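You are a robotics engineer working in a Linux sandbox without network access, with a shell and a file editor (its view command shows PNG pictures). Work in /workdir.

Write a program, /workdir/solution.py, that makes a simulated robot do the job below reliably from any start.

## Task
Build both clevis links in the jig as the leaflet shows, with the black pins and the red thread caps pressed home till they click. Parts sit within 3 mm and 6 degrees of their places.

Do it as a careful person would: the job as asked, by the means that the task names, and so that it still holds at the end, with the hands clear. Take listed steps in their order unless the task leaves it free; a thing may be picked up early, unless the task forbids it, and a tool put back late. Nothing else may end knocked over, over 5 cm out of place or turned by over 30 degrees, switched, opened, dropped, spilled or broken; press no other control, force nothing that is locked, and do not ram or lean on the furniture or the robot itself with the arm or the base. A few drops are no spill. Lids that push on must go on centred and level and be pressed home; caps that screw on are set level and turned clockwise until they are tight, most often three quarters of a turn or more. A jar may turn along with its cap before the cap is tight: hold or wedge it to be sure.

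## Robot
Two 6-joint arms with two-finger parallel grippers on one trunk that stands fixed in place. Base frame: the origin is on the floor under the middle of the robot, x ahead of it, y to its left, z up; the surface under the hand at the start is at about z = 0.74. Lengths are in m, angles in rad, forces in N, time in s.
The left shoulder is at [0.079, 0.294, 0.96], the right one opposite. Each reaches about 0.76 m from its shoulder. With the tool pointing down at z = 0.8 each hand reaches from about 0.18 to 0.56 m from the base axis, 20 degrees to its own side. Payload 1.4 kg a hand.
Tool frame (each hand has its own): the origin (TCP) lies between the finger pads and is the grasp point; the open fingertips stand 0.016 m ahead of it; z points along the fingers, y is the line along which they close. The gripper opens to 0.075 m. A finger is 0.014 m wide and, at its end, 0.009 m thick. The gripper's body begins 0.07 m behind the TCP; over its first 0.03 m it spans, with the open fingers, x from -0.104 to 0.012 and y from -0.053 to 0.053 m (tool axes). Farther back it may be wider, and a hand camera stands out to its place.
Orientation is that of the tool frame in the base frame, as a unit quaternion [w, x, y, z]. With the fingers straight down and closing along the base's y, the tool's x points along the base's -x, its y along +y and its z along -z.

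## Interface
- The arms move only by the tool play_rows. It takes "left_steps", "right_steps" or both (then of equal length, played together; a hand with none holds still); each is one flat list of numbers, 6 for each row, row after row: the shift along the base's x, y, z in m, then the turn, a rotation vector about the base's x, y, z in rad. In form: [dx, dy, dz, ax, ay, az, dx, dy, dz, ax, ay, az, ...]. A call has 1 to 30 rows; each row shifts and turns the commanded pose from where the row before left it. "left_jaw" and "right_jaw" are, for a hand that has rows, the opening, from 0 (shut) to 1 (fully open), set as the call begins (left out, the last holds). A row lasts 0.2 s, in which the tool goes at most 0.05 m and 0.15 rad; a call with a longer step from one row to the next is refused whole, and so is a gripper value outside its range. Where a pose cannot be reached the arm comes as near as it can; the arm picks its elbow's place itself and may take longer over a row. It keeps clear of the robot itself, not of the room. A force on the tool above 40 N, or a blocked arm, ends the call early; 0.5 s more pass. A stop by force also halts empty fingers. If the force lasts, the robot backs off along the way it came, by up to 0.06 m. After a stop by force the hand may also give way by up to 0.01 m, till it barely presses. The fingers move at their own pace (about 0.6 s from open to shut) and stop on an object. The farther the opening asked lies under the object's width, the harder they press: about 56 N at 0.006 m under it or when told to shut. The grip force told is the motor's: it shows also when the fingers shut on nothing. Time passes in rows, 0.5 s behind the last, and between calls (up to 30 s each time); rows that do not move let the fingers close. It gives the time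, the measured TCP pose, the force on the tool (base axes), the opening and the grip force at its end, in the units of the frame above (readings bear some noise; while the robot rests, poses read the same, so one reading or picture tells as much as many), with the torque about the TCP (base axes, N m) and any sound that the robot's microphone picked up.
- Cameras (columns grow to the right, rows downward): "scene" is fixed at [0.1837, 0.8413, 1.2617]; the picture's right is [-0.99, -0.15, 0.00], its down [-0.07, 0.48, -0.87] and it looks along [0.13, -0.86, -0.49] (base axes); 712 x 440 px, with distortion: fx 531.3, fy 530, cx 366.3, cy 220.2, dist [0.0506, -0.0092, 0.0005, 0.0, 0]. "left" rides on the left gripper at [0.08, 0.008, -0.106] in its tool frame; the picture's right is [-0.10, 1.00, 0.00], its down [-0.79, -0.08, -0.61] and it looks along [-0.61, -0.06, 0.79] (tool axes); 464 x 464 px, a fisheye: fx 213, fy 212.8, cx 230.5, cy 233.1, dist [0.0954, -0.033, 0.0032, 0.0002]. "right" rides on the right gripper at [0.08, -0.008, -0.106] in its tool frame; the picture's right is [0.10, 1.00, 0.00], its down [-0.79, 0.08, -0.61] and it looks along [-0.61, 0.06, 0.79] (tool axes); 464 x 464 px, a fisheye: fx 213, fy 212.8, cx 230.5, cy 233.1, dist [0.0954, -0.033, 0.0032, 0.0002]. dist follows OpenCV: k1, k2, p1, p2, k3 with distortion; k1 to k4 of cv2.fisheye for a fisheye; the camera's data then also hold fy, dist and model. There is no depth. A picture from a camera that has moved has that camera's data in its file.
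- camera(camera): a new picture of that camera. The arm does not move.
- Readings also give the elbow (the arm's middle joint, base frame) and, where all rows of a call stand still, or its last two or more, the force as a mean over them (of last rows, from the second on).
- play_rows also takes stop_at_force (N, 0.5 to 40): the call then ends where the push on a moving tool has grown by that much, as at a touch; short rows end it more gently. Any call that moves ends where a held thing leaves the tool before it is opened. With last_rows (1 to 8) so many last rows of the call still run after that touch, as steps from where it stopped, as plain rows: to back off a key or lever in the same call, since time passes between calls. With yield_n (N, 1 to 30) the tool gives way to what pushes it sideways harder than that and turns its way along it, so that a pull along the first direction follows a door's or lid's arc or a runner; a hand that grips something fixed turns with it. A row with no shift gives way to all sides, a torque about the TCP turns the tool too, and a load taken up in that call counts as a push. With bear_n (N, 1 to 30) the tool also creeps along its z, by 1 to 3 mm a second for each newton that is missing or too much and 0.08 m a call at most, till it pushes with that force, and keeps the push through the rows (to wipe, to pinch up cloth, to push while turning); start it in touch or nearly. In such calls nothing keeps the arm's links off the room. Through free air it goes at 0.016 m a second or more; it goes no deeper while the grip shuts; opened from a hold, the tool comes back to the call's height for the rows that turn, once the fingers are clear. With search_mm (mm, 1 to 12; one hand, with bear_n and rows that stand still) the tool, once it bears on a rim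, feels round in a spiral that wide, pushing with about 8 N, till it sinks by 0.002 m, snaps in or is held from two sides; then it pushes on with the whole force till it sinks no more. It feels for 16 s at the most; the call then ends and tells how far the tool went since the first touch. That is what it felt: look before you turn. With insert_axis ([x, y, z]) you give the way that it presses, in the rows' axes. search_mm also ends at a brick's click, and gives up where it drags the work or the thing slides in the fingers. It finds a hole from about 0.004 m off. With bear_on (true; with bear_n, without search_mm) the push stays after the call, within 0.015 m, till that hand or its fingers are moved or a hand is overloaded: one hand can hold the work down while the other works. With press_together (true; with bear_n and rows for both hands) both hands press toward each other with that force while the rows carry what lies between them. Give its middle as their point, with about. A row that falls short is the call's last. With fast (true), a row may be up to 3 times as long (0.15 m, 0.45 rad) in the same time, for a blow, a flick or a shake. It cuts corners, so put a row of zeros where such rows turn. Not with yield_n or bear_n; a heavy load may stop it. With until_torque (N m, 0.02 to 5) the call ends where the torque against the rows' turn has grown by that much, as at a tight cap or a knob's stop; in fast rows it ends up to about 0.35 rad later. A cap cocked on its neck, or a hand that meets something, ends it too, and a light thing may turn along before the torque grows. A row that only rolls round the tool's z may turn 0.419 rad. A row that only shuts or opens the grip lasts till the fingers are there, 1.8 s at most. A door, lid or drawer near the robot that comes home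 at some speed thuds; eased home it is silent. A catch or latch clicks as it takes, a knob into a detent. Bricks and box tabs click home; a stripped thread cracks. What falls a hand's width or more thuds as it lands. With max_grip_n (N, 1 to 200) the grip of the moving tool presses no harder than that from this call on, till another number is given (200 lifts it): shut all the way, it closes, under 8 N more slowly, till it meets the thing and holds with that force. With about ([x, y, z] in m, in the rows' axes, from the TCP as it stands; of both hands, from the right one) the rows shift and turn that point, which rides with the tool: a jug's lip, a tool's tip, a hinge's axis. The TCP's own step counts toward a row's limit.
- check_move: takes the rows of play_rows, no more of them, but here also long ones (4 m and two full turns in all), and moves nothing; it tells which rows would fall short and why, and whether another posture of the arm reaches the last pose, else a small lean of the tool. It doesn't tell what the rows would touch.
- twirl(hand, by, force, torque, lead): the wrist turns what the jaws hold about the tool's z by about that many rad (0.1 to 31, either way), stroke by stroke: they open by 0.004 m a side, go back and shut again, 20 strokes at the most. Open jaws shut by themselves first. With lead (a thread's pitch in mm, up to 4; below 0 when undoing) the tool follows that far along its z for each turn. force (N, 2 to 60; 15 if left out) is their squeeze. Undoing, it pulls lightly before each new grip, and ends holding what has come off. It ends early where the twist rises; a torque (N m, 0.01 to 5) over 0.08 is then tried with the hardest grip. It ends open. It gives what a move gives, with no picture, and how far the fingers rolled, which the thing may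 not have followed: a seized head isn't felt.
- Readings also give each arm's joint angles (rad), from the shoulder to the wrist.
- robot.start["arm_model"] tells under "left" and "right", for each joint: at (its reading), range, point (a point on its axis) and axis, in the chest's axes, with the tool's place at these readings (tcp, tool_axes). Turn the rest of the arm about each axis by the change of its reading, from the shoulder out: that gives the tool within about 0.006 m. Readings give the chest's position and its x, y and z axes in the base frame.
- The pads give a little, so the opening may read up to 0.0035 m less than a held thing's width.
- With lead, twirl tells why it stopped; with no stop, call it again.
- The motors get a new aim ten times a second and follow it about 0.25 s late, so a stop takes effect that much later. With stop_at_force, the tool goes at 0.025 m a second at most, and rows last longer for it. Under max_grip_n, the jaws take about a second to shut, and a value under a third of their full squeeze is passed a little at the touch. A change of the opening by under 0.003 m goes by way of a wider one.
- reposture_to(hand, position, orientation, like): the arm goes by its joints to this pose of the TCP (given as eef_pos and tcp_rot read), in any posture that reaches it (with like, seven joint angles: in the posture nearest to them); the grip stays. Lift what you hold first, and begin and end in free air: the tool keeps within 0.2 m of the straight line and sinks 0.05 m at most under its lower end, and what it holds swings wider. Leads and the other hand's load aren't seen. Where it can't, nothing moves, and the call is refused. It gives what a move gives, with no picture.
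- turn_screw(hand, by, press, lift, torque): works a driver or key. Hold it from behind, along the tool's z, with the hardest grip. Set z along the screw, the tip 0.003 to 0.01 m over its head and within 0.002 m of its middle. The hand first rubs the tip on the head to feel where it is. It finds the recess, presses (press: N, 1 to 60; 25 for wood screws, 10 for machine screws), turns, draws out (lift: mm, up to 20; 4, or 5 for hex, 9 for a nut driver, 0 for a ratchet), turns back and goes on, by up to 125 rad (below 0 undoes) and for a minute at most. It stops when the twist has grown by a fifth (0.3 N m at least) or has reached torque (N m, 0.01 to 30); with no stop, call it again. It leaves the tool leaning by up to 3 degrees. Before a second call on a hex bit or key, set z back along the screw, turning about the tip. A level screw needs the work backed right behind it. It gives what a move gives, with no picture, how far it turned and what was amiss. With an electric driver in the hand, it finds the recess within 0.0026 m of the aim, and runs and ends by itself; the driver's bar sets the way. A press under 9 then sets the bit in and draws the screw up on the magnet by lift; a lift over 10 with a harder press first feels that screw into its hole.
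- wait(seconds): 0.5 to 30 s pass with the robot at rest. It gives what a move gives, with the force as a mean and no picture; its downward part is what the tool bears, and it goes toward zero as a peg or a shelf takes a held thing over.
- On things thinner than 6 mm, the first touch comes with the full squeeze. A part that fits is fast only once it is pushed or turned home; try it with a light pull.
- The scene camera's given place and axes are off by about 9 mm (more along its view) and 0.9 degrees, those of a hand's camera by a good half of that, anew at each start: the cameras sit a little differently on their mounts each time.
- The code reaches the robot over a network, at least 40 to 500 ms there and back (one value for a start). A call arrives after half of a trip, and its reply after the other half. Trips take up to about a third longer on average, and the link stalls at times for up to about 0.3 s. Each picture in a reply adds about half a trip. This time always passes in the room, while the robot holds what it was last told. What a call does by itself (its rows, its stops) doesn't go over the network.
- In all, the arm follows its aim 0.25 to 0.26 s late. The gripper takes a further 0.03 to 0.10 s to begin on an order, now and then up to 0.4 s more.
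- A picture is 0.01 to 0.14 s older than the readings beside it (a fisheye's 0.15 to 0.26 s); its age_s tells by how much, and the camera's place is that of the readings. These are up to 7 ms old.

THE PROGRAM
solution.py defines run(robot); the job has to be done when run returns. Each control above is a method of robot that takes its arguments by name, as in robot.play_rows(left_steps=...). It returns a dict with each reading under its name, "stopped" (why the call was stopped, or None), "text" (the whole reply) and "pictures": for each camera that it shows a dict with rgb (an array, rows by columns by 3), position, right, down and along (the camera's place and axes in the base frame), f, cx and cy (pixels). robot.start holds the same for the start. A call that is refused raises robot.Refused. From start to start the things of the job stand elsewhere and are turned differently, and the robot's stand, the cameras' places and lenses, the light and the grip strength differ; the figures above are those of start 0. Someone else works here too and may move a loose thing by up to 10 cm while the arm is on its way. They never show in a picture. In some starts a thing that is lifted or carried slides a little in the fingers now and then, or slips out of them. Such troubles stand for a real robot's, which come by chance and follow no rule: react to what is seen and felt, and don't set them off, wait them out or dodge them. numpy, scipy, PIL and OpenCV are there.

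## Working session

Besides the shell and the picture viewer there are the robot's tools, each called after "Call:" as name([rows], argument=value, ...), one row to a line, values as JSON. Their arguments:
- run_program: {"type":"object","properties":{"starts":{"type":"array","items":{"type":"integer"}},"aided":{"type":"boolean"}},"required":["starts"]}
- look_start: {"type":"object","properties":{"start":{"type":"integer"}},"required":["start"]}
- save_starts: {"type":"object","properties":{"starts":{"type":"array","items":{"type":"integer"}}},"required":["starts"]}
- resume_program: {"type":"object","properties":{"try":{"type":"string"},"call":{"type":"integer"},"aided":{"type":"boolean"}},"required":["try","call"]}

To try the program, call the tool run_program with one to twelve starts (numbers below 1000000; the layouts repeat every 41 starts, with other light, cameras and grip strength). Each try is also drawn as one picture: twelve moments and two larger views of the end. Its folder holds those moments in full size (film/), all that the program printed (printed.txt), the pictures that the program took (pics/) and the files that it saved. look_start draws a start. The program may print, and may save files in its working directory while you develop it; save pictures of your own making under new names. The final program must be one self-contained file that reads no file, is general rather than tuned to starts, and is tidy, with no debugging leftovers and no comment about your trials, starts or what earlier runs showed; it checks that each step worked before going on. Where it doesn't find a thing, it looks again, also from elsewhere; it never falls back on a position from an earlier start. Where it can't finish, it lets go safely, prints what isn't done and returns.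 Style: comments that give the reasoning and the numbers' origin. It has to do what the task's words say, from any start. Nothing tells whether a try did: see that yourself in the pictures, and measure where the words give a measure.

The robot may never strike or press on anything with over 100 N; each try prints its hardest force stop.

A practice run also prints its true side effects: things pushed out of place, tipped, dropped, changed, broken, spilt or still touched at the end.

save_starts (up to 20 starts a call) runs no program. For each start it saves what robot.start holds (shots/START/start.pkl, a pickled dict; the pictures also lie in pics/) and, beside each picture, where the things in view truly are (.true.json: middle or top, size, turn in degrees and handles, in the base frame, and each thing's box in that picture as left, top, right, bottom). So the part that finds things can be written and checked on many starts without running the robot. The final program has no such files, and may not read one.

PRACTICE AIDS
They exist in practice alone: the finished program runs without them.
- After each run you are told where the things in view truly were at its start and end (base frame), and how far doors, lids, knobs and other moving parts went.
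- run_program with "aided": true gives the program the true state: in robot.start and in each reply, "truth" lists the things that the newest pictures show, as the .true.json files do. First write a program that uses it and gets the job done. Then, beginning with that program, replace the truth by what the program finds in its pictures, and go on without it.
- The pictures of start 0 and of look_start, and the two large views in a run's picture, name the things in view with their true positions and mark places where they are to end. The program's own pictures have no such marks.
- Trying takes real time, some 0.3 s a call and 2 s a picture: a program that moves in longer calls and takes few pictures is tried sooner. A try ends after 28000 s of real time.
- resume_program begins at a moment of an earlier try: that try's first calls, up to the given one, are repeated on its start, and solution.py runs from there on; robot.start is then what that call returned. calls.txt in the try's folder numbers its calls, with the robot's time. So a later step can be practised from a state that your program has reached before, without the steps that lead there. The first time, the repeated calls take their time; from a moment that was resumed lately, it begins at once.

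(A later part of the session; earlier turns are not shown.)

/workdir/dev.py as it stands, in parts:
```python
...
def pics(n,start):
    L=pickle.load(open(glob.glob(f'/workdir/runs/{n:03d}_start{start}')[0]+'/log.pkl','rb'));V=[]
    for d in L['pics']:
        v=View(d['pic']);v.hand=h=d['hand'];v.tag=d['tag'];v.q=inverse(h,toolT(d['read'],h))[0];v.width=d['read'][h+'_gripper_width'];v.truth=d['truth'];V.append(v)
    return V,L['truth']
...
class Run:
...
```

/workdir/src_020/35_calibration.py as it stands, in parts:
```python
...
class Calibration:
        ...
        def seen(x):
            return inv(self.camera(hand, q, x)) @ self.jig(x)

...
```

```bash
cd /workdir; cat src/55_find.py
```

```text
# ---------------------------------------------------------------- finding the loose parts

def resting(height, tilt=0, axis=1):
    return pose((0, 0, height * MM), rot(axis, tilt * DEG))


# The ways a part can rest on the table, the usual one first.
RESTS = {"blue": [resting(4.5)], "green": [resting(4.5)], "fork": [resting(11.9), resting(12.3, 90, 0)],
         "bush": [resting(5.5), resting(5.5, 180), resting(8.5, 73)],
         "pin": [resting(21.5), resting(7.6, 82), resting(21.5, 180)],
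         "cap": [resting(8.2, 90), resting(11), resting(11, 180)]}
# What stands out by its colour, seen from above: its height, and stretches of x with their half-widths (mm).
PATCHES = {"blue": (5, [(-62, 62, 9)]), "green": (5, [(-50, 50, 9)]), "fork": (14, [(-20, 0, 12), (10, 33, 6)]),
           "bush": (8, [(0, 0, 9.5)]), "pin": (35, [(0, 0, 9)]), "cap": (12, [(0, 0, 9.5)]),
           "rack": (12, [(0, 52, 22)])}
PATCH_MIDDLE = {"pin": (0, 0, 14.5 * MM), "fork": (20 * MM, 0, 0)}      # elsewhere it is the origin
CELL = 0.002
TABLE_AREA = ((0.168, 0.80), (-0.50, 0.50))
TABLE_AXES = np.arange(0.17, 0.95, 0.005), np.arange(-0.7, 0.7, 0.005)


def around(point, reach):
    """A window of the table; a part that was moved may lie a little under the slab."""
    return [(max(value - reach, low - 0.05), min(value + reach, high + 0.05))
            for value, (low, high) in zip(point, TABLE_AREA)]


def likeness(view, kind, jig=None):
    """How much each pixel looks like a kind of thing (-1 to 1). Ratios of colours ignore shadows.
    With the jig's pose, forks and pins are told from its plate too."""
    red, green, blue = np.moveaxis(np.log(np.maximum(cv2.GaussianBlur(view.rgb, (0, 0), 0.7), 0) + 15), -1, 0)
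    warm, leafy, light = red - blue, green - (red + blue) / 2, (red + green + blue) / 3 - np.float32(np.log(195))
    tests = {"blue": [(-warm - 0.5) / 0.15], "green": [(leafy - 0.2) / 0.1], "cap": [(red - green - 0.5) / 0.15],
             "bush": [(warm - 0.25) / 0.12, (0.55 - red + green) / 0.1], "rack": [(warm - 0.2) / 0.1],
             "pin": [(-light - 0.7) / 0.2, (0.4 - np.abs(warm + 0.1)) / 0.1, (0.2 - leafy) / 0.1],
             "fork": [(-warm - 0.1) / 0.09, (warm + 0.5) / 0.1, (light + 1.0) / 0.2],
             "table": [np.clip((warm + 0.08) / 0.2, -0.6, 0.6)]}[kind]
    if jig is not None:
        # The jig's plate is about as blue as a fork and as dark as a pin; there they show by being lighter and darker.
        plate = silhouette(view, JIG, jig)
        inner = cv2.erode(plate, np.ones((7, 7), np.uint8)) > 0
        if inner.any():
            ground = np.uint8(np.clip(80 * np.where(inner, light, np.median(light[inner])) + 210, 0, 255))
            lighter = light - (cv2.medianBlur(ground, 51) - 210.0) / 80
            contrast = (lighter - 0.25) / 0.1 if kind == "fork" else (-lighter - 0.25) / 0.1
            rim = cv2.dilate(plate, np.ones((7, 7), np.uint8)) > 0
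            tests[0] = np.where(inner, contrast, np.where(rim, np.minimum(tests[0], contrast), tests[0]))
            tests[0][cv2.dilate(silhouette(view, FITTINGS, jig), np.ones((3, 3), np.uint8)) > 0] = 0
    return np.clip(np.min(tests, 0), -1, 1).astype(np.float32)


def patch_kernel(kind, yaw):
    """Averages the colour score over a part's patch, less its mean in a band round it."""
    reach = 60 if kind == "rack" else 46 if kind in ("blue", "green", "fork") else 13
    axis = np.arange(-reach, reach + 1) * CELL / MM
    x, y, _ = np.moveaxis(grid(axis, axis, 0) @ rot(2, yaw), -1, 0)
    y = np.maximum(np.abs(y) - 63, 0) if kind == "rack" else y
    beyond = np.min([np.hypot(x - np.clip(x, a, b), y) - half for a, b, half in PATCHES[kind][1]], 0)
    inner, outer = beyond < 0, (beyond > 6) & (beyond < 13)
    return (inner / inner.sum() - outer / outer.sum()) / 2


def patches(kind, views, masks, window, jig=None, height=None):
    """Scores and poses (at the patch's height) of the spots that have a kind's colour and size, best first."""
    points = grid(*(np.arange(a, b, CELL) for a, b in window), TABLE + (height or PATCHES[kind][0]) * MM)
    seen = top_view(views, (likeness(view, kind, jig) for view in views), masks, points)
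    yaws = {"fork": np.arange(0, 360, 12), "blue": np.arange(0, 180, 6), "green": np.arange(0, 180, 6),
            "rack": np.arange(0, 180, 5)}.get(kind, np.zeros(1)) * DEG
    scores = np.array([cv2.filter2D(seen, -1, patch_kernel(kind, yaw), borderType=cv2.BORDER_CONSTANT) for yaw in yaws])
    best = scores.max(0)
    peaks = np.argwhere((best > 0.3) & (best == cv2.dilate(best, np.ones((11, 11), np.uint8))))
    found = [(best[i, j], pose(points[i, j], rot(2, yaws[scores[:, i, j].argmax()]))) for i, j in peaks]
    return sorted(found, key=lambda entry: -entry[0])[:12]


def is_upright(kind, T):
    """Whether a round part stands on one of its ends, so that its turn does not show."""
    return kind in ("bush", "pin", "cap") and abs(T[2, 2]) > 0.9


def on_table(kind, T, shift, turn, lift=0.1):
    """The covariance of a part that rests on something level. A lying pin may lean on a ledge,
    and so may a fork that has fallen onto something."""
    leans = kind == "pin" and not is_upright(kind, T) or kind == "fork" and T[2, 3] > TABLE + 17 * MM
    tilt = 6 if leans else 0.7
    return spread((shift, shift, lift + 2 * leans), (tilt, tilt, 0 if is_upright(kind, T) else turn), T[:3, :3].T,
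                  PATCH_MIDDLE.get(kind, (0, 0, 0)))


def clear_views(views, masks, point, count):
    """The nearest views that show a point and what is round it."""
    rings = point + lathe([(0.012, 0), (0.028, 0)], n=8)
    ranked = []
    for view, mask in zip(views, masks):
        shown = sample(mask, view.project(rings)[None])[0]
        if shown[:8].mean() > 0.6:
            ranked.append((np.linalg.norm(view.T[:3, 3] - point) / shown.mean() ** 2, view))
    return [view for _, view in sorted(ranked, key=lambda entry: entry[0])[:count]]


def fit_all(views, shape, T, cov, screens=(), trials=600):
    """One pose from several pictures; each picture's own place is good to about a millimetre."""
    fits = []
    for view in views:
        fits.append(fit(view, shape, T, cov, screens, trials))
        if fits[-1].match < 0.45:
            break
        T, cov, trials = fits[-1].T, fits[-1].cov + spread((1.5, 1.5, 0), 0.3, T[:3, :3].T), 400
    return Fit(T, cov, np.mean([f.match for f in fits]), fits[0].length, np.mean([f.support for f in fits]))


def convincing(kind, found, colour):
    """colour, match and support each run from 0 to 1; the limits lie between the sums of parts and of clutter."""
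    return colour + found.match + found.support > {"pin": 1.9, "fork": 1.6, "cap": 1.9}.get(kind, 1.7)


def identify(kind, views, spot, floors, screens):
    """Try the ways in which a part could rest so that its patch lies at the spot; return the best fit."""
    best, merit = Fit(spot, None), 0
    mark = PATCH_MIDDLE.get(kind, (0, 0, 0))
    shift, trials = (6, 4000) if kind == "fork" else (4, 500)
    for rest in RESTS[kind]:
        even = is_upright(kind, rest) or kind in NESTS
        for floor, yaw in product(floors, [0] if even else [0, 180] if kind == "fork" else range(0, 360, 30)):
            T = pose((0, 0, floor), spot[:3, :3] @ rot(2, yaw * DEG)) @ rest
            # The patch was placed at a guessed height; it truly lies somewhere along that line of sight.
            T[:2, 3] += views[0].on_level(views[0].project(spot[:3, 3]), act(T, mark)[2])[:2] - act(T, mark)[:2]
            found = fit_all(views, SHAPES[kind], T, on_table(kind, T, shift, 10), screens, trials)
            # An unusual way of lying has to fit clearly better.
            worth = found.match + found.support - (0 if rest is RESTS[kind][0] else 0.15)
            if worth > merit:
                best, merit = found, worth
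        if merit > (1.1 if kind == "fork" else 1.5):
            break
    return best


def find_walls(table):
    """A map of heights for the leaflet at the back and a wall at the side, from the map of how much the
    table's colour shows; both are bluer than it."""
    cell, (xs, ys) = 0.005, TABLE_AXES
    points = grid(xs, ys, TABLE)
    x, y, _ = np.moveaxis(grid(*(MAP_CORNER[i] + np.arange(MAP_SIZE[i]) * MM for i in (0, 1)), 0), -1, 0)
    heights = np.zeros(MAP_SIZE, np.float32)
    for side in (1, -1):
        across = table[(xs > 0.3) & (xs < 0.6)].mean(0)[::side]
        drop = np.convolve(across, np.repeat([-1 / 6, 1 / 6], 6), "same") * (ys > 0.42) * (ys < 0.66)
        if drop.max() > 0.25:
            heights[side * y > ys[drop.argmax()] - 0.01] = 2
    # The leaflet is 0.42 m wide and leans back by some 25 degrees; 22 are allowed for.
    best, local = (0, 0, None), grid(np.arange(-36, 37) * cell, np.arange(-50, 51) * cell, 0)
    for yaw in np.arange(-40, 41, 2) * DEG:
        depth, along, _ = np.moveaxis(local @ rot(2, yaw), -1, 0)
        board = (np.abs(along) < 0.21) & (depth > 0) & (depth < 0.06)
        round_it = (np.abs(along) < 0.24) & (np.abs(depth) < 0.06) & ~board
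        score = cv2.filter2D(table, -1, round_it / round_it.sum() - board / board.sum()) * (xs > 0.45)[:, None]
        i = np.unravel_index(score.argmax(), score.shape)
        best = max(best, (score[i], yaw, points[i]), key=lambda entry: entry[0])
    score, yaw, foot = best
    if score > 0.1:
        depth, along, _ = np.moveaxis((np.dstack([x, y, 0 * x]) - foot) @ rot(2, yaw), -1, 0)
        board = (np.abs(along) < 0.225) & (depth > -0.01)
        heights[board] = np.maximum(heights[board], TABLE + np.minimum(2.5 * (depth[board] + 0.01), 0.25))
    return heights


class Part:
    def __init__(self, kind, T):
        self.kind, self.T, self.shape = kind, T, SHAPES[kind]
        self.seen_in = None                 # the picture that last showed it
        self.way_out = np.zeros(3)          # if it is stuck halfway in its seat, the shift that frees it
        self.failures = 0
        self.sure = 0.0                     # how much speaks for a cap's being this way round

    def turn_round(self):
        self.T, self.sure = self.T @ pose(R=rot(0, np.pi)), abs(self.sure)

    def middle(self):
        return act(self.T, PATCH_MIDDLE.get(self.kind, (0, 0, 0)))

    def core(self):
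        """Points along the part's middle, about a centimetre apart."""
        ends = {"blue": (-60, 60), "green": (-48, 48), "fork": (0, 50), "pin": (-16, 14.5)}.get(self.kind, (0, 0))
        axis = UP if self.kind == "pin" else (1, 0, 0)
        return act(self.T, np.outer(np.linspace(*ends, round((ends[1] - ends[0]) / 10) + 1) * MM, axis))

    def covers(self, points, margin):
        return np.linalg.norm(self.core()[:, None, :2] - np.reshape(points, (-1, 3))[:, :2], axis=-1).min() < margin


class World:
    """What is known of the things on the table. Poses of seated parts are kept in the jig's frame."""

    def __init__(self, calibration, views):
        self.calibration, self.loose, self.seated, self.rack = calibration, [], {}, None
        self.hints = {kind: [] for kind in SHAPES}      # (weight, point): where a missing part may be
        self.find_rack(views, [plain_sight(view, self.fixed()) for view in views], TABLE_AREA)
        table = top_view(views, (likeness(view, "table") for view in views),
                         (plain_sight(view, self.fixed()) for view in views), grid(*TABLE_AXES, TABLE))
        # A median over 55 mm wipes the loose parts out of this map.
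        self.table = cv2.medianBlur(np.uint8(128 + 127 * table), 11) / 127 - 1
        self.walls = find_walls(self.table)

    def find_rack(self, views, masks, window):
        for _, spot in patches("rack", views, masks, window)[:2]:
            near = clear_views(views, masks, spot[:3, 3], 3)
            turns = [raised(spot, TABLE - spot[2, 3]) @ turn for turn in (np.eye(4), pose((0.052, 0, 0), rot(2, np.pi)))]
            fits = [fit_all(near, RACK, T, spread((6, 6, 0.4), (0.3, 0.3, 3))) for T in turns if near]
            found = max(fits, key=lambda found: found.support, default=None)
            if found and found.match > 0.7 and found.length > 200:
                self.rack = found.T
                return

    def track_rack(self, view, mask, window):
        """The rack is loose too, and may have been moved."""
        if self.rack is None or np.linalg.norm(self.rack[:2, 3] - np.mean(window, 1)) > 0.17:
            return
        found = fit(view, RACK, self.rack, spread((4, 4, 0.4), (0.3, 0.3, 1.5)))
        say("rack m%.2f l%d" % (found.match, found.length), fmt(step_between(self.rack, found.T)))  #dbg
        if found.match > 0.65 and found.length > 150:
            self.rack = found.T
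        else:
            self.find_rack([view], [mask], around(self.rack[:3, 3], 0.25))

    def fixed(self):
        jig = self.calibration.jig()
        return ([(JIG, jig)] + [(part.shape, jig @ part.T) for part in self.seated.values()]
                + [(RACK, self.rack)] * (self.rack is not None))

    def parts(self, kind):
        return [part for part in self.loose if part.kind == kind]

    def beside(self, parts, margin):
        """The loose parts of other kinds that come within the margin of these."""
        return [other for other in self.loose
                if any(other.kind != part.kind and other.covers(part.core(), margin) for part in parts)]

    def things(self, without=None):
        return self.fixed() + [(part.shape, part.T) for part in self.loose if part is not without]

    def room(self, without=None):
        return Room(self.things(without), self.walls)

    def notice(self, views, window=TABLE_AREA, dropped=None):
        """Bring the list of loose parts up to date with what these pictures show of a window of the table.
        Forks and pins hardly stand out from the jig, so only a kind that was dropped is looked for on it."""
        jig = self.calibration.jig()
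        hiding = [(part.shape, jig @ part.T) for part in self.seated.values()]
        plain = [plain_sight(view, hiding) for view in views]
        if len(views) == 1:
            self.track_rack(views[0], plain[0], window)
        off_jig, off_rack = ([plain_sight(view, things) for view in views]
                             for things in (hiding + self.fixed()[:1], self.fixed()[1:]))
        screens = [(shape, T, 0) for shape, T in self.fixed()[1:]]
        for part in list(self.loose):
            self.track(part, views, plain, window, screens)
        for kind in SHAPES:
            dull = kind in ("fork", "pin")
            masks = off_rack if kind == "bush" else off_jig if dull and kind != dropped else plain
            spots = [spot for height in ((None, 10) if kind == "pin" else (None,))
                     for spot in patches(kind, views, masks, window, jig if dull and kind == dropped else None, height)]
            # What topples or drops may come to lie on the jig, the rack or a bar.
            bars = [(part.shape, part.T) for part in self.loose if part.kind in NESTS and kind not in NESTS]
            floors = Room(self.fixed() + bars, self.walls).tight if spots else None
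            for score, spot in spots:
                fresh = [part for part in self.loose if part.seen_in in views]
                near = clear_views(views, masks, spot[:3, 3], 2)
                wanted = (1 if kind in NESTS else 4) - sum(part.kind == kind for part in fresh + list(self.seated.values()))
                if not wanted or not near or self.walls[tuple(cells(spot[:3, 3]))] > 0 or self.explained(spot, near[0], fresh):
                    continue
                under = np.unique(floors[tuple(cells(spot[:3, 3] + lathe([(0, 0), (0.012, 0)], n=8)).T)].round(3))
                found = identify(kind, near, spot, under[:2], screens)
                on_jig = dull and (np.abs((inv(jig) @ spot)[:2, 3]) < PLATE[:2] * MM).all()
                say("spot", kind, spot[:3, 3] / MM, "c%.2f m%.2f s%.2f" % (score, found.match, found.support), on_jig)  #dbg
                if convincing(kind, found, 0.45 if on_jig else score):
                    self.add(Part(kind, found.T), near[0])
                elif len(views) > 1:
                    self.hints[kind].append((score + found.match, spot[:3, 3]))
        for cap in self.parts("cap"):
            if cap.seen_in in views:
                self.orient(cap)

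    def in_cradle(self, cap):
        return self.rack is not None and any(
            np.linalg.norm((self.rack @ cradle - cap.T)[:3, 3]) < 0.009 for cradle in CRADLES)

    def orient(self, cap):
        """A cap's outline is much the same either way round. In the rack its opening faces the block. Elsewhere
        the end that shows is the open one if its middle is darker than its rim by more than a fifth."""
        view = cap.seen_in
        toward = unit(view.T[:3, 3] - cap.T[:3, 3]) @ cap.T[:3, 2]
        if self.in_cradle(cap):
            cap.sure = -9 * cap.T[:3, 2] @ self.rack[:3, 0]
        elif abs(toward) > 0.35:
            rings = [view.project(act(cap.T, lathe([(r, np.sign(toward) * 10.85)], n=12) * MM)) for r in (3, 7)]
            middle, rim = np.median(sample(view.rgb, rings)[..., 0], axis=1) + 10
            cap.sure -= np.sign(toward) * np.clip((np.log(rim / middle) - 0.23) / 0.1, -1, 1)
        say("orient", cap.T[:3, 3], cap.sure, toward, self.in_cradle(cap))  #dbg
        if cap.sure < 0:
            cap.turn_round()

    @staticmethod
    def explained(spot, view, parts):
        """Whether a patch belongs to one of these parts."""
        return any(part.shape.hides((inv(part.T) @ view.T)[:3, 3], act(inv(part.T), spot[None, :3, 3]), 3 * MM)[0]
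                   for part in parts)

    def track(self, part, views, masks, window, screens):
        middle = part.middle()
        near = clear_views(views, masks, middle, 2)
        if not near or not all(a < value < b for value, (a, b) in zip(middle, window)):
            return
        others = [(other.shape, other.T, 0) for other in self.loose if other is not part and other.covers(middle, 0.08)]
        found = fit_all(near, part.shape, part.T, on_table(part.kind, part.T, 4, 5), screens + others)
        points = np.array([middle]) + lathe([(0.006, 0)], n=8) if part.kind in ("pin", "bush", "cap") else part.core()
        colour = np.mean(sample(likeness(near[0], part.kind), near[0].project(points)[None]))
        if convincing(part.kind, found, 0.5 + 0.35 * colour):
            part.T, part.seen_in = found.T, near[0]
        elif colour < -0.8 and not any(shape.hides((inv(T) @ near[0].T)[:3, 3], act(inv(T), middle[None]))[0]
                                       for shape, T, _ in screens + others):
            self.loose.remove(part)

    def add(self, part, view):
        """A part that shows where another was thought to lie takes its place."""
        same = [other for other in self.loose if other.covers(part.core(), 0.012) and other.kind == part.kind]
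        if not any(other.seen_in is view for other in same):
            part.seen_in, part.failures = view, max([other.failures for other in same], default=0)
            part.way_out = same[0].way_out if same else part.way_out
            self.loose = [other for other in self.loose if other not in same] + [part]
```

```bash
cd /workdir; cat dev.py | head -80; W=170 ./lg 20 0 640 720
```

```text
import json,pickle,glob,sys,os,time
for _f in sorted(glob.glob('/workdir/src/[1-8]*.py')): exec(compile(open(_f).read(),_f,'exec'))
np.set_printoptions(precision=2,suppress=True,linewidth=170)
def load(i): return pickle.load(open(f'/workdir/shots/{i}/start.pkl','rb'))
def truth(i):
    out=[]
    for c in ('scene','left','right'):
        for t in json.load(open(f'/workdir/shots/{i}/pics/000_{c}.true.json'))['things']:
            if not any(t['name']==o['name'] and t['centre']==o['centre'] for o in out): out.append(t)
    return out
def sheet(ims,cols,out='/workdir/v/a.png',scale=1,labels=None):
    ims=[np.clip(i,0,255).astype(np.uint8) for i in ims]
    ims=[np.dstack([i]*3) if i.ndim==2 else i for i in ims]
    ims=[cv2.resize(i,None,fx=scale,fy=scale,interpolation=cv2.INTER_CUBIC if scale>1 else cv2.INTER_AREA) if scale!=1 else i.copy() for i in ims]
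    H=max(i.shape[0] for i in ims);W=max(i.shape[1] for i in ims)
    ims=[cv2.copyMakeBorder(i,0,H-i.shape[0],0,W-i.shape[1],cv2.BORDER_CONSTANT) for i in ims]
    if labels is not None:
        for i,l in zip(ims,labels): cv2.putText(i,str(l),(3,14),0,.45,(0,0,0),3);cv2.putText(i,str(l),(3,14),0,.45,(255,255,0),1)
    while len(ims)%cols: ims.append(np.zeros_like(ims[0]))
    cv2.imwrite(out,np.vstack([np.hstack(ims[i:i+cols]) for i in range(0,len(ims),cols)])[:,:,::-1])
def rundir(n): return glob.glob(f'/workdir/runs/{n:03d}_*')[0]
def runlog(n): return pickle.load(open(rundir(n)+'/log.pkl','rb'))
def gam(im,g=.7): return (255*(np.clip(im,0,255)/255.)**g).astype(np.uint8)
def overlay(v,items,scale=3,crop=None,g=.7):
    if crop is None: crop=(0,0,464,464)
    x,y,w,h=crop
    M=np.array([[scale,0,(.5-x)*scale-.5],[0,scale,(.5-y)*scale-.5]],float)
    im=cv2.warpAffine(gam(v.rgb,g),M,(int(w*scale),int(h*scale)),flags=cv2.INTER_CUBIC)
    for uv,col in items:
        for p in uv: cv2.circle(im,tuple(np.round((M@np.r_[p,1])*16).astype(int)),12,col,-1,cv2.LINE_AA,4)
    return im
def show(v,shape,T,size=300,screens=(),pad=1.4,col=(255,0,255),extra=()):
    uv=Outline(v,shape,T,screens).uv
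    if len(uv)==0: uv=v.project(T[:3,3])[None]
    c=(uv.min(0)+uv.max(0))/2;w=max(np.ptp(uv,axis=0).max()*pad,30)
    return overlay(v,[(uv,col)]+list(extra),size/w,(c[0]-w/2,c[1]-w/2,w,w))
def q2R(q): return Rotation.from_quat([q[1],q[2],q[3],q[0]]).as_matrix()
def toolT(d,h): return pose(d[h+'_eef_pos'],q2R(d[h+'_tcp_rot']))
def fmt(x): return np.r_[x[:3]*1000,np.degrees(x[3:])]
def pics(n,start):
    L=pickle.load(open(glob.glob(f'/workdir/runs/{n:03d}_start{start}')[0]+'/log.pkl','rb'));V=[]
    for d in L['pics']:
        v=View(d['pic']);v.hand=h=d['hand'];v.tag=d['tag'];v.q=inverse(h,toolT(d['read'],h))[0];v.width=d['read'][h+'_gripper_width'];v.truth=d['truth'];V.append(v)
    return V,L['truth']
KN=dict(steel='fork',bronze='bush',black='pin',red='cap',blue='blue',green='green')
def kindof(t): return KN.get(t['name'].split()[0])
def truepose(t):
    y=t['yaw']*DEG;n=t['name'].split()[0];c=np.array(t['centre'])
    if n=='steel': return pose(c,rot(2,y))@pose((-.0225,0,0))
    if n=='red': return pose(c,rot(2,y)@rot(0,np.pi/2))
    return pose(c,rot(2,y))
def data(name='data12'):
    D=pickle.load(open(f'/workdir/exp/{name}.pkl','rb'))
    for st,(V,tr,C) in D.items():
        W=[]
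        for v in V:
            w=View.__new__(View);w.__dict__.update(v.__dict__);w.rgb=v.rgb.astype(np.float32);w.last_channel=(None,);place_view(C,w);W.append(w)
        yield st,W,tr,C
def mosaic(V,W,step=3):
    P=grid(MAP_CORNER[0]+np.arange(0,760,step)*MM,MAP_CORNER[1]+np.arange(0,1280,step)*MM,TABLE);M0=[plain_sight(v) for v in V]
    im=np.dstack([top_view(V,[v.rgb[...,c].copy() for v in V],M0,P) for c in range(3)]);R=W.room()
    im[cv2.Canny((W.walls[::step,::step]>0).astype(np.uint8)*255,50,100)>0]=(255,0,0);im[cv2.Canny((R.near[::step,::step]>.741).astype(np.uint8)*255,50,100)>0]=(255,0,255);return im[::-1,::-1]
def say(*a): pass
def keep(*a): pass
from PIL import Image
class Run:
    def __init__(s,n,st):
        s.dir=f'/workdir/runs/{n:03d}_start{st}';s.L=pickle.load(open(s.dir+'/log.pkl','rb'));s.pics={p['call']:p for p in s.L['pics']};s.kept=s.L['kept']
        s.files=sorted((f for f in glob.glob(s.dir+'/pics/*.png') if not os.path.basename(f).startswith('000_')),key=lambda f:int(os.path.basename(f).split('_')[0]))
    def view(s,call,balance=True):
        d=s.pics[call];h=d['hand'];f=s.files[sorted(s.pics).index(call)]
        v=View(dict(d['pic'],rgb=np.array(Image.open(f).convert('RGB'))));v.hand=h;v.q=inverse(h,toolT(d['read'],h))[0];v.width=d['read'][h+'_gripper_width'];v.truth=d['truth'];v.call=call
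        if balance and s.L['colour'][h] is not None: v.balance(s.L['colour'][h])
        k=[k for k in s.kept if k['call']==call]
        if k: v.T,v.tool=k[-1]['cam'],k[-1]['tool'];v.screens=[(gripper(v.width+2*MM),v.tool,MM),(SLAB,np.eye(4),3*MM)]
        else: C=Calibration();C.__dict__.update(s.L['calibration']);place_view(C,v)
        return v
    def shift(s): return int(os.path.basename(s.files[0]).split('_')[0])-min(s.pics)
    def pic(s,call,size=400,w=120,marks=True,c=None):
        v=s.view(call);col=dict(held=(255,0,255),jig=(0,255,255),base=(255,255,0),seated=(0,255,0),hover=(255,0,255))
 640 1320 GAUGE gap 1.9 tips 32.4 dip 0.99 [ 0.08 -2.42 1.1 ]
 643 1325 line_up [ 0.33 -2.06 -0.68] [ 0.24 -0.84 -0.26]
 645 1329 line_up [-0.62 -0.85 -0.69] [0.12 0.19 0.05]
 647 1332 line_up [-0.34 0.49 -0.35] [-0.16 -0.22 -0.14]
 648 1335 advance [ 0. 0. 23.7] [ 0. 0.28 23.76] []
 649 1336 advance [ 0. 0. 23.7] [-0.59 -0.44 23.39] []
 650 1338 advance [ 0. 0. 13.7] [-0.12 -0.39 13.28] []
 651 1340 advance [0 0 2] [-0.39 -0.85 7.44] []
 652 1341 advance [0 0 2] [-0.29 -0.95 7.54] []
 653 1343 advance [0 0 2] [-0.41 -0.8 7.66] []
 654 1344 press 5 [ 1.3 0.78 5.73 -0.08 -0.13 0.09] []
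 655 1346 press 8 [ 1.71 1.08 4.74 -0.06 -0.28 -0.03] []
 656 1348 press 11 [ 1.71 1.29 4.24 -0.03 -0.43 -0.16] []
 659 1352 PUSH left -60/0/0 29.70
 667 1372 TEXT ['heard: snap']
 668 1373 felt 2.04
 669 1375 HOME ('pin', 'green', 1)
 669 1375 MOVE ('cap', 'blue', -1) right cost 2.0 w16 [ 0.43 -0.2 0.76] 4/0/0 direct
 670 1380 lookout 4/0/0 parallax 35 steep 7
 672 1383 rack m0.86 l445 [ 6.25 2.56 0.14 -0.63 0.45 -0.05]
 672 1383 orient [ 0.43 -0.15 0.76] 9.00 -0.12 True
 672 1383 orient [ 0.43 -0.19 0.76] 9.00 -0.12 True
 672 1383 first [ 4.69 3.14 -0. 0.07 0.13 0.21] True
 690 1412 GAUGE gap -3.7 tips 4.6 dip 0.83 [ 0.3 1.3 -4.07]
 693 1416 line_up [1.12 0.3 0.89] [-0.2 -0.51 -0.26]
 695 1420 line_up [-0.34 -0.57 0.63] [-0.05 -0.11 -0.04]
 696 1422 advance [ 0. 0. 12.] [-0.05 -0.64 13.32] []
 697 1424 advance [0. 0. 4.] [-0.31 -0.83 10.25] []
 698 1426 advance [0 0 2] [-0.15 -0.69 9.27] []
 699 1427 advance [0 0 2] [-0.14 -0.59 9.17] []
 700 1429 advance [0 0 2] [-0.47 -0.56 9.19] []
 701 1431 press 5 [ 0.85 -6.99 0.79 -1.16 -0.35 -0.28] []
 702 1432 press 8 [ 1.95 -5.71 1.53 -1.17 -0.51 -0.27] []
 703 1435 TEXT ['stopped in row 6 (right hand): the arm was blocked (hand on something outside); the commanded pose is now the measured one']
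 703 1435 TROUBLE the right arm was stopped: stopped in row 6 (right hand): the arm was blocked (hand on something outside); the commanded pose is now the measured one
 713 1452 rack m0.95 l428 [-4.75 2.83 -0.59 -0.44 -0.79 -1.51]
 713 1452 spot cap [ 442.23 -175.65 752. ] c0.84 m0.98 s0.79 False
 713 1452 orient [ 0.42 -0.11 0.76] 9.00 0.43 True
 713 1452 orient [ 0.43 -0.15 0.76] 8.97 0.48 True
 713 1452 orient [ 0.42 -0.07 0.76] 9.00 0.38 True
 713 1452 orient [ 0.44 -0.18 0.76] 0.04 0.51 False
 713 1452 search cap [ 0.43 -0.19 0.76] right ['cap', 'cap', 'cap', 'cap']
 713 1452 MOVE ('cap', 'blue', -1) right cost 1.7 w16 [ 0.42 -0.11 0.76] 3/0/0 direct
 713 1452 lookout 3/0/0 parallax 43 steep 27
 715 1457 rack m0.88 l444 [10.86 3.7 0.98 0.19 -0.34 0.08]
 715 1457 spot cap [ 450.55 -171.73 752. ] c0.47 m1.00 s0.79 False
 715 1457 orient [ 0.43 -0.11 0.76] 9.00 -0.06 True
 715 1457 orient [ 0.44 -0.15 0.76] 8.98 -0.03 True
 715 1457 orient [ 0.43 -0.07 0.76] 9.00 -0.05 True
 715 1457 orient [ 0.45 -0.17 0.76] 0.00 0.00 False
 715 1457 first [10.38 5.18 0. -0. -0.21 -1.06] True
 718 1462 REPLAN
 720 1465 rack m0.91 l431 [-9.97 -2.34 -1.23 0.47 -0.59 0.24]
 720 1465 spot cap [ 426.93 -110.55 752. ] c0.95 m1.00 s0.77 False
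 720 1465 orient [ 0.43 -0.15 0.76] 8.99 0.43 True
 720 1465 orient [ 0.42 -0.07 0.76] 9.00 0.44 True
 720 1465 orient [ 0.44 -0.17 0.76] 0.92 0.47 False
 720 1465 orient [ 0.42 -0.11 0.76] 9.00 0.45 True
 720 1465 search cap [ 0.43 -0.11 0.76] right ['cap', 'cap', 'cap', 'cap']
 720 1465 MOVE ('cap', 'blue', 1) left cost 2.6 w16 [ 0.42 -0.07 0.76] 4/-10/0 direct
```

```bash
cd /workdir; cat exp/rec.py | head -70; cat exp/t37.py; grep -h -E " press " runs/020_start*/log.txt | wc -l; W=150 ./lg 20 0 684 712 ' (settle|carry|hover|width) '
```

```text
import pickle,time,traceback
np.set_printoptions(precision=2,suppress=True,linewidth=200)
def fmt(x): return np.r_[x[:3]*1000,np.degrees(x[3:])]
def ypr(T):
    R=T[:3,:3];y=R[:,1];yaw=np.arctan2(-y[0],y[1]);M=rot(2,-yaw)@R;roll=np.arctan2(M[2,1],M[1,1]);M=rot(0,-roll)@M
    return '%d/%d/%d'%tuple(np.round(np.degrees([yaw,roll,np.arctan2(M[0,2],-M[2,2])])))
REC=[None];LOG=[];KEPT=[]
def say(*a):
    r=REC[0];line='%4d %4.0f '%(r.calls,r.last.get('time',0))+' '.join(('%.2f'%x if isinstance(x,float) else ' '.join(str(x).split())) for x in a)
    with open('log.txt','a') as f: f.write(line+'\n')
    if a[0] in('MOVE','NO MOVE') and JOB:
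        W=JOB[0].station.world;SNAP.append(dict(call=r.calls,x=W.calibration.x.copy(),loose=[(p.kind,p.T.copy(),p.failures) for p in W.loose],seated={k:p.T.copy() for k,p in W.seated.items()}))
    if a[0] in('TROUBLE','TROUBLE again','STUCK','NO MOVE'): BAD.append(a[0]+' '+str(a[1])[:50])
    if a[0] in('MOVE','NO MOVE','search') and (len(BAD)>LIMIT[0] or r.last.get('time',0)>LIMIT[1]): raise Abort()
class Abort(Exception): pass
JOB=[];SNAP=[];BAD=[];LIMIT=[99,1e9]
def keep(view,shape,T,tag,screens=()):
    name=[k for k,s in dict(SHAPES,jig=JIG,rack=RACK).items() if s is shape][0]
    KEPT.append(dict(call=REC[0].pics[-1]['call'],tag=tag,name=name,T=T,cam=view.T,tool=view.tool,uv=Outline(view,shape,T,[*view.screens,*screens]).uv.astype(np.float32)))
class Rec:
    def __init__(s,r): s.r=r;s.start=r.start;s.pics=[];s.tag='';s.last=r.start;s.calls=0;s.Refused=r.Refused;s.texts=[];REC[0]=s;s.keys=set(r.start)
    def play_rows(s,**k):
        s.calls+=1;s.last=r=s.r.play_rows(**k);s.texts.append((s.calls,s.tag,k,r['text']))
        extra=[l for l in r['text'].split('\n') if not l.startswith(('time','left_','right_','chest','left joints','right joints','stops so far'))]
        if extra: say('   TEXT',extra)
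        return r
    def check_move(s,**k): s.calls+=1;return s.r.check_move(**k)
    def camera(s,camera):
        s.calls+=1;r=s.r.camera(camera=camera);p=dict(r['pictures'][camera]);p.pop('rgb')
        s.pics.append(dict(call=s.calls,pic=p,hand=camera,tag=s.tag,truth=r.get('truth'),read={k:v for k,v in s.last.items() if k not in('pictures','truth','text')}));return r
def dump(job=None):
    r=REC[0];pickle.dump(dict(pics=r.pics,texts=r.texts,kept=KEPT,truth=r.start.get('truth'),snap=SNAP,world=job and job.station.world and {k:job.station.world.__dict__[k] for k in('rack','table')},calibration=job and job.station.calibration.__dict__,colour=job and {h:a.table_colour for h,a in job.station.arms.items()}),open('log.pkl','wb'))
# unexplained moves of parts between consecutive pictures
exec(open('/workdir/dev.py').read())
np.set_printoptions(precision=0)
for st in sys.argv[2:]:
    R=Run(int(sys.argv[1]),int(st));last={}
    log=[l for l in open(R.dir+'/log.txt') if ' MOVE ' in l]
    for c in sorted(R.pics):
        tr=R.pics[c]['truth']
        for t in tr:
            key=t.get('id',t['name']);p=np.array(t['centre'])*1000
        names={t['name'] for t in tr}
        for n in names:
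            now=[(np.array(t['centre'])*1000,t.get('tilt',0)) for t in tr if t['name']==n]
            for p,tl in now:
                if n in last and min(np.linalg.norm(p-q) for q in last[n])>8 and p[2]<772:
                    mv=[l for l in log if int(l.split()[0])<c];mv=' '.join(mv[-1].split()[3:6]) if mv else ''
                    if kindof(t:={'name':n}) and not (kindof(t) in mv.split(',')[0]  and 225<p[0]<450 and abs(p[1])<200 and p[2]>759) and c>31: print(st,c,n,p,tl,'during',mv)
                last.setdefault(n,[]).append(p)
            last[n]=last[n][-400:]
238
 685 1403 held [-0.1 0.23 -0.18 -0.22 -0.05 -0.12] m0.63 s0.45 l44
 687 1408 jig m0.98 l211 [-0.34 -0.08 0.3 0.01 0.01 0.01] [0.29 0.44 0.64]
 687 1408 held [ 0.05 -0. -0.34 -0. -0.09 0.1 ] m1.00 s0.66 l43
 687 1408 base m0.00 l0 [ 0. 0. 0. 0. 0. -0.] fork
 690 1412 jig m0.98 l203 [ 0.23 -0.3 0.23 0.05 0.11 -0.09] [0.31 0.45 0.66]
 690 1412 held [-0.05 0. -0.01 0.01 -0.07 -0.05] m1.00 s0.67 l43
 690 1412 base m0.00 l0 [ 0. 0. 0. 0. 0. -0.] fork
 690 1412 GAUGE gap -3.7 tips 4.6 dip 0.83 [ 0.3 1.3 -4.07]
 693 1416 jig m0.95 l230 [-0.37 -0.21 0.6 0.01 0.06 0.05] [0.28 0.4 0.58]
 693 1416 held [-0.09 0.01 0.16 -0.03 0.19 0.16] m1.00 s0.69 l44
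 693 1416 base m0.00 l0 [ 0. 0. 0. 0. 0. -0.] fork
 693 1416 line_up [1.12 0.3 0.89] [-0.2 -0.51 -0.26]
 695 1420 jig m0.98 l236 [-1.18 -0.14 0.58 0.1 0.05 0.13] [0.27 0.39 0.57]
 695 1420 held [-0.03 -0.03 -0.01 0.02 0.02 0. ] m1.00 s0.68 l44
 695 1420 base m0.00 l0 [ 0. 0. 0. -0. 0. -0.] fork
 695 1420 line_up [-0.34 -0.57 0.63] [-0.05 -0.11 -0.04]
 696 1422 advance [ 0. 0. 12.] [-0.05 -0.64 13.32] []
 697 1424 advance [0. 0. 4.] [-0.31 -0.83 10.25] []
 698 1426 advance [0 0 2] [-0.15 -0.69 9.27] []
 699 1427 advance [0 0 2] [-0.14 -0.59 9.17] []
 700 1429 advance [0 0 2] [-0.47 -0.56 9.19] []
 701 1431 press 5 [ 0.85 -6.99 0.79 -1.16 -0.35 -0.28] []
 702 1432 press 8 [ 1.95 -5.71 1.53 -1.17 -0.51 -0.27] []
 703 1435 TEXT ['stopped in row 6 (right hand): the arm was blocked (hand on something outside); the commanded pose is now the measured one']
 703 1435 TROUBLE the right arm was stopped: stopped in row 6 (right hand): the arm was blocked (hand on something outside); the commanded pose is now
```

```bash
cd /workdir; export OMP_NUM_THREADS=1; cat > exp/t60.py <<'E'
# truth of things near the jig at each picture in a range: only changes
exec(open('/workdir/dev.py').read())
np.set_printoptions(precision=0)
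R=Run(int(sys.argv[1]),int(sys.argv[2]));a,b=int(sys.argv[3]),int(sys.argv[4]);seen=[]
for c in sorted(R.pics):
    if c>b: break
    for t in R.pics[c]['truth'] or []:
        p=np.array(t['centre'])*1000;n=t['name']
        new=not any(m==n and np.linalg.norm(p-q)<(float(sys.argv[5]) if len(sys.argv)>5 else 2) for m,q,cc in seen if c-cc<150)
        if new and c>=a: print(c,n.split()[0],p,t.get('tilt',''))
        seen.append((n,p,c))
E
python3 exp/t60.py 20 0 687 760; python3 - <<'E'
exec(open('/workdir/dev.py').read())
R=Run(20,0)
for c,tag,k,t in R.L['texts']:
    if 700<=c<=712:
        s=np.array(k.get('right_steps',k.get('left_steps'))).reshape(-1,6)
        print(c,len(s),s.sum(0)[:3]*1000,k.get('right_jaw'),[l for l in t.split('\n') if l.startswith(('right_eef','right_force','right_gripper_w'))])
E
```

```text
713 blue [333. 105. 759.] 103
713 bronze [349.  47. 754.] 102
713 steel [312. 185. 766.] 86
713 bronze [318. 163. 764.] 104
713 steel [355.  25. 754.] 91
713 black [353.  48. 753.] 103
713 red [423. -72. 754.] 89
713 black [321. 164. 763.] 103
713 red [ 425. -112.  754.] 89
713 red [ 428. -152.  754.] 90
734 red [423. -70. 772.] 89
736 red [285. 237. 765.] 90
739 red [287. 235. 760.] 90
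742 bronze [320. 163. 763.] 105
742 red [286. 229. 764.] 90
757 blue [342.  94. 752.] 91
757 bronze [353.  35. 752.] 91
757 steel [330. 176. 752.] 91
757 bronze [334. 153. 752.] 91
757 steel [357.  12. 752.] 91
757 black [357.  35. 752.] 91
757 red [306. 142. 760.] 90
757 black [337. 154. 752.] 91
700 4 [-0.   0.1  0.1] None ['right_eef_pos: [0.2782, -0.0001, 0.7805]', 'right_force: [0.4, -2.9, -0.7]', 'right_gripper_width: 0.0153']
701 5 [ 6.6 40.9  9.1] None ['right_eef_pos: [0.2794, 0.0019, 0.781]', 'right_force: [0.9, -5.2, -0.8]', 'right_gripper_width: 0.0153']
702 5 [ 3.2 23.   7.2] None ['right_eef_pos: [0.2805, 0.0032, 0.7818]', 'right_force: [-1.6, -14.0, -2.0]', 'right_gripper_width: 0.0153']
703 6 [ 2.7 22.8  9. ] None ['right_eef_pos: [0.2789, -0.0082, 0.7809]', 'right_force: [-0.8, -1.5, -0.8]', 'right_gripper_width: 0.0153']
704 2 [-0.8  2.4  3.9] None ['right_eef_pos: [0.2783, -0.0077, 0.781]', 'right_force: [1.5, 0.7, -2.9]', 'right_gripper_width: 0.0153']
705 3 [ 0.6 -7.3  0.5] None ['right_eef_pos: [0.2798, -0.0038, 0.7823]', 'right_force: [1.0, 1.1, -2.0]', 'right_gripper_width: 0.0153']
706 19 [ 148.9 -177.2    2.6] None ['right_eef_pos: [0.4314, -0.178, 0.791]', 'right_force: [0.7, 0.7, 0.3]', 'right_gripper_width: 0.0153']
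707 5 [  1.6  -1.5 -14.9] None ['right_eef_pos: [0.4314, -0.1797, 0.7743]', 'right_force: [-0.7, 0.2, -0.5]', 'right_gripper_width: 0.0153']
708 7 [ 0.3 -3.5 -9.1] None ['right_eef_pos: [0.4357, -0.1778, 0.7733]', 'right_force: [-2.9, 0.2, 3.5]', 'right_gripper_width: 0.0153']
709 2 [ 8.1 14.7 11.6] None ['right_eef_pos: [0.4364, -0.1731, 0.7743]', 'right_force: [0.5, -2.2, -1.7]', 'right_gripper_width: 0.0153']
710 2 [0. 0. 0.] 0.3266666666666667 ['right_eef_pos: [0.437, -0.1725, 0.7743]', 'right_force: [-0.6, 0.1, -0.8]', 'right_gripper_width: 0.0241']
711 4 [ 2.5  5.5 23.9] None ['right_eef_pos: [0.4403, -0.1644, 0.7963]', 'right_force: [1.1, -0.3, -0.5]', 'right_gripper_width: 0.0241']
712 4 [  1.1 -20.8  32.2] 0.26666666666666666 ['right_eef_pos: [0.4425, -0.1832, 0.8311]', 'right_force: [1.8, 0.5, -0.4]', 'right_gripper_width: 0.02']
```

```bash
cd /workdir; cat > exp/t61.py <<'E'
import sys,re,glob,collections
for kind in ('cap','pin'):
  out=collections.Counter()
  for f in sorted(sum([glob.glob(f'runs/{int(r):03d}_start*/log.txt') for r in sys.argv[1:]],[])):
    cur=None;seq=[]
    for l in list(open(f))+['0 0 MOVE x']:
        w=l.split()
        if w[2]=='MOVE':
            if cur==kind and seq:
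                out[' '.join(seq)]+=1
            cur=re.sub(r"\W","",w[3]);seq=[]
        elif w[2]=='press': seq.append(w[3]+('!' if 'snap' in l else ''))
        elif w[2]=='PUSH': seq.append('P')
        elif w[2]=='advance' and 'snap' in l and 'a!' not in seq: seq.append('a!')
        elif w[2]=='TEXT' and 'snap' in l and 'P' in seq and not any('!' in s for s in seq): seq.append('(!)')
        elif w[2]=='TEXT' and 'blocked' in l: seq.append('BLK')
        elif w[2] in('HOME','STUCK'): seq.append(w[2][0])
  print(kind)
  for k,v in out.most_common(): print('  ',v,k)
E
python3 exp/t61.py 19 20
```

```text
cap
   16 5! H
   12 5 8 11 P (!) 5! H
   10 5 8 11 P (!) H
   5 5 8 11 P 5 8 11 P 5 8 11
   1 5 8 BLK
   1 5! P H
pin
   41 5! H
   6 5 8 11 P (!) 6! H
   5 5 8 11 P (!) H
   2 5 8 11 P 6 12 20 P 6 12 20 S
   1 a! H
   1 5 8
   1 5 8! H
```

```bash
cd /workdir; export OMP_NUM_THREADS=1; python3 - <<'E'
exec(open('/workdir/dev.py').read())
np.set_printoptions(precision=1)
R=Run(20,0)
for c,tag,k,t in R.L['texts']:
    if 702<=c<=706:
        s=np.array(k.get('right_steps',k.get('left_steps'))).reshape(-1,6)
        print(c,(s[:6]*1000).round(1).tolist());print([l for l in t.split('\n') if l.startswith(('right_eef','right_tcp','right_force','right_joint','time','stop'))])
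E
grep -h -c "arm was blocked" runs/0{17,18,19,20}_start*/log.txt | tr '\n' ' '
```

```text
702 [[-3.0, -28.6, -5.3, -102.1, 13.0, -21.3], [2.4, 17.3, 3.3, 63.2, -10.3, 11.3], [2.1, 17.2, 4.1, 62.7, -9.9, 12.5], [1.7, 17.1, 5.1, 62.5, -9.8, 13.9], [0.0, 0.0, -0.0, 0.0, -0.0, 0.0]]
['time: 1432.4', 'right_eef_pos: [0.2805, 0.0032, 0.7818]', 'right_tcp_rot: [-0.038, 0.72, -0.693, 0.022]', 'right_force: [-1.6, -14.0, -2.0]', 'right_joint angles: [1.033, 0.682, 0.0, 1.73, 0.665, 1.632, -0.578]']
703 [[-2.2, -22.4, -5.3, -83.1, 11.6, -17.4], [-2.1, -22.4, -5.3, -83.2, 11.6, -17.4], [2.8, 22.6, 4.8, 84.3, -13.6, 15.9], [2.4, 22.6, 6.5, 84.1, -13.5, 18.2], [1.8, 22.4, 8.3, 83.9, -13.4, 20.5], [0.0, -0.0, 0.0, -0.0, 0.0, -0.0]]
['time: 1434.9', 'right_eef_pos: [0.2789, -0.0082, 0.7809]', 'right_tcp_rot: [-0.021, 0.72, -0.692, 0.038]', 'right_force: [-0.8, -1.5, -0.8]', 'right_joint angles: [1.031, 0.686, 0.0, 1.737, 0.695, 1.655, -0.579]', 'stops so far: 1', 'stopped in row 6 (right hand): the arm was blocked (hand on something outside); the commanded pose is now the measured one']
704 [[-0.8, 2.4, 3.9, 13.0, 4.0, 0.0], [-0.0, 0.0, -0.0, 0.0, 0.0, 0.0]]
['time: 1436.0', 'right_eef_pos: [0.2783, -0.0077, 0.781]', 'right_tcp_rot: [-0.02, 0.721, -0.692, 0.033]', 'right_force: [1.5, 0.7, -2.9]', 'right_joint angles: [1.028, 0.684, 0.0, 1.737, 0.696, 1.642, -0.583]', 'stops so far: 1']
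705 [[0.4, -3.6, 0.5, 8.2, 6.1, 1.6], [0.2, -3.7, -0.0, -0.6, -0.5, -0.0], [0.0, -0.0, -0.0, -0.0, -0.0, -0.0]]
['time: 1437.4', 'right_eef_pos: [0.2798, -0.0038, 0.7823]', 'right_tcp_rot: [-0.037, 0.721, -0.691, 0.018]', 'right_force: [1.0, 1.1, -2.0]', 'right_joint angles: [1.021, 0.661, 0.0, 1.765, 0.651, 1.621, -0.593]', 'stops so far: 1']
706 [[1.0, 12.4, 23.7, 46.8, -1.3, 3.5], [-0.1, -0.5, 20.2, 0.1, -0.1, 0.0], [0.0, 0.0, -0.0, -0.0, -0.0, 0.0], [15.8, -13.5, -3.2, 0.3, 8.7, -131.2], [15.2, -12.8, -0.3, 6.7, 3.8, -126.5], [14.8, -13.5, -0.3, 6.6, 2.8, -126.5]]
['time: 1442.0', 'right_eef_pos: [0.4314, -0.178, 0.791]', 'right_tcp_rot: [0.069, -0.044, 0.997, -0.006]', 'right_force: [0.7, 0.7, 0.3]', 'right_joint angles: [0.312, 0.681, 0.0, 1.672, 0.66, 1.618, 0.222]', 'stops so far: 1']
0 0 0 0 0 0 0 0 0 0 0 0 0 0 0 0 0 0 0 0 0 0 0 0 0 2 0 0 0 0 0 0 0 
```

```bash
cd /workdir; W=150 ./lb 20 14 | head -30; grep -E "MOVE \('cap" runs/020_start14/log.txt | cut -c1-130; cat exp/t22.py; cat exp/t40.py
```

```text
 86 162 MOVE bush blue 1 right cost 0.0 w20 [ 0.49 -0.32 0.75] 10/0/0 direct
 154 275 MOVE bush green -1 right cost 0.1 w20 [ 0.32 -0.33 0.75] -70/0/-10 direct
 246 432 MOVE fork blue -1 left cost 0.0 w24 [0.37 0.29 0.75] 100/0/-1 direct
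 428 781 MOVE pin green 1 left cost 0.1 w17 [ 0.43 -0.07 0.76] -150/0/-9 direct
 581 1079 MOVE cap green -1 right cost 1.5 w16 [ 0.39 -0.17 0.76] 0/0/0 direct
 629 1162 MOVE cap blue 1 left cost 2.7 w16 [ 0.39 -0.13 0.76] 1/0/21 direct
 blocked 5 search 4
 675 1242 NO MOVE cap [cap green 1] [array[[-0. -0. -1. 0.39] [ 0. -1. 0. -0.25] [-1. 0. 0. 0.76]]]
 blocked 0 search 1
 678 1276 NO MOVE cap [cap green 1] [array[[-0. 0.01 -1. 0.39] [-0. -1. -0.01 -0.25] [-1. 0. 0. 0.76]]]
 blocked 0 search 1
 680 1307 NO MOVE cap [cap green 1] [array[[-0. 0. -1. 0.39] [-0. -1. -0. -0.25] [-1. 0. 0. 0.76]]]
 blocked 0 search 1
 682 1337 NO MOVE cap [cap green 1] [array[[-0. 0.01 -1. 0.39] [-0. -1. -0.01 -0.25] [-1. 0. 0. 0.76]]]
 blocked 0 search 11
 704 1419 NO MOVE cap [cap green 1] [array[[-0.01 -0. -1. 0.39] [ 0. -1. 0. -0.25] [-1. 0. 0.01 0.76]] array[[ 0. 1. -0.05 0.28] [ 0. -0.05 -1. -0.06]
 blocked 0 search 2
 708 1430 NO MOVE cap [cap green 1] [array[[-0.01 -0. -1. 0.39] [ 0. -1. 0. -0.25] [-1. 0. 0.01 0.76]] array[[-0. 1. -0.02 0.2 ] [-0. -0.02 -1. -0.05]
 blocked 0 search 1
 710 1436 NO MOVE cap [cap green 1] [array[[-0.01 -0. -1. 0.39] [ 0. -1. 0. -0.25] [-1. 0. 0.01 0.76]] array[[ 0. 1. -0.01 0.2 ] [ 0. -0.01 -1. -0.04]
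 blocked 0 search 4
 718 1483 NO MOVE cap [cap green 1] [array[[-0.01 -0. -1. 0.39] [ 0. -1. 0. -0.25] [-1. 0. 0.01 0.76]]]
 blocked 0 search 12
 742 1570 NO MOVE cap [cap green 1] [array[[-0.02 -0.01 -1. 0.39] [ 0. -1. 0.01 -0.25] [-1. 0. 0.02 0.76]] array[[ 0. 1. -0.03 0.28] [ 0. -0.03 -1. -0
 542 1007 MOVE ('cap', 'blue', -1) right cost 0.8 w16 [ 0.39 -0.21 0.76] 1/0/0 direct
 581 1079 MOVE ('cap', 'green', -1) right cost 1.5 w16 [ 0.39 -0.17 0.76] 0/0/0 direct
 629 1162 MOVE ('cap', 'blue', 1) left cost 2.7 w16 [ 0.39 -0.13 0.76] 1/0/21 direct
import time;t0=time.time()
exec(open('/workdir/dev.py').read());print('load',time.time()-t0,{k:len(g.G) for k,g in GRIPS.items()})
def ypr(T):
    R=T[:3,:3];y=R[:,1];yaw=np.arctan2(-y[0],y[1]);M=rot(2,-yaw)@R;roll=np.arctan2(M[2,1],M[1,1]);M=rot(0,-roll)@M
    return '%d/%d/%d'%tuple(np.round(np.degrees([yaw,roll,np.arctan2(M[0,2],-M[2,2])])))
def dry(W,verbose=3.6):
    active='left';out=[];tot=0
    for kind in ('blue','green','bush','fork','pin','cap'):
        seats=[(kind,kind,0)] if kind in NESTS else [(kind,n,e) for n in NESTS for e in(1,-1)]
        for it in range(12):
            parts=[p for p in W.loose if p.kind==kind]
            if not seats or not parts: break
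            m=Planner(W,kind).choose(parts,seats,active)
            if m is None: out.append(f'{kind} FAIL {[p.T[:3,3].round(2).tolist() for p in parts]} {seats}');break
            active=m.hand;g=Grips([(m.G,m.width,0)]);c,t=grip_costs(W.calibration,W.room(m.part),m.hand,kind,m.place.way,g,False);T=m.place.way[-1]@TURNS[kind][t[0]]@m.G;tot+=1
            if m.cost>verbose: out.append(f'{kind}{m.goal.seat[1][0]}{m.goal.seat[2]:+d} {m.hand[0]} {m.cost:.1f} w{m.width*1e3:.0f} {m.part.T[0,3]:.2f},{m.part.T[1,3]:.2f} {ypr(m.part.T@m.G)}>{ypr(T)}'+('' if m.place.seat else ' via %.2f,%.2f,%.3f'%tuple(m.place.way[-1][:3,3])))
            if m.place.seat: W.loose.remove(m.part);m.part.T=seat_pose(*m.place.seat);W.seated[m.place.seat]=m.part;seats.remove(m.place.seat)
            else: m.part.T=m.place.way[-1]
    return tot,out
if __name__=='__main__':
  WW={}
  for st in map(int,sys.argv[1:]):
    W=pickle.load(open(f'/workdir/exp/world_{st}.pkl','rb')) if os.path.exists(f'/workdir/exp/world_{st}.pkl') else WW[st];W.loose=[Part(p.kind,p.T) for p in W.loose];t0=time.time();n,out=dry(W);print(st,'jig',W.calibration.x[60:62],n,'moves %.0fs'%(time.time()-t0));print(*['    '+o for o in out],sep='\n')
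# rebuild the world from a run's survey pictures and compare with the truth; saves worlds for the planner
exec(open('/workdir/dev.py').read())
np.set_printoptions(precision=0)
for st in sys.argv[2:]:
    R=Run(int(sys.argv[1]),int(st));first=R.L['snap'][0]['call'];V=[R.view(c) for c in sorted(R.pics) if c<=first]
    C=Calibration();ok=calibrate(C,V);W=World(C,V);W.notice(V)
    print(st,ok,len(W.loose),[(p.kind,p.T[:3,3]*1000,int(np.arccos(p.T[2,2])/DEG)) for p in W.loose if p.kind=='pin' and p.T[2,2]<.9])
    for p in W.loose: p.seen_in=None;p.shape=None
    pickle.dump(W,open(f'/workdir/exp/world_{st}.pkl','wb'))
```

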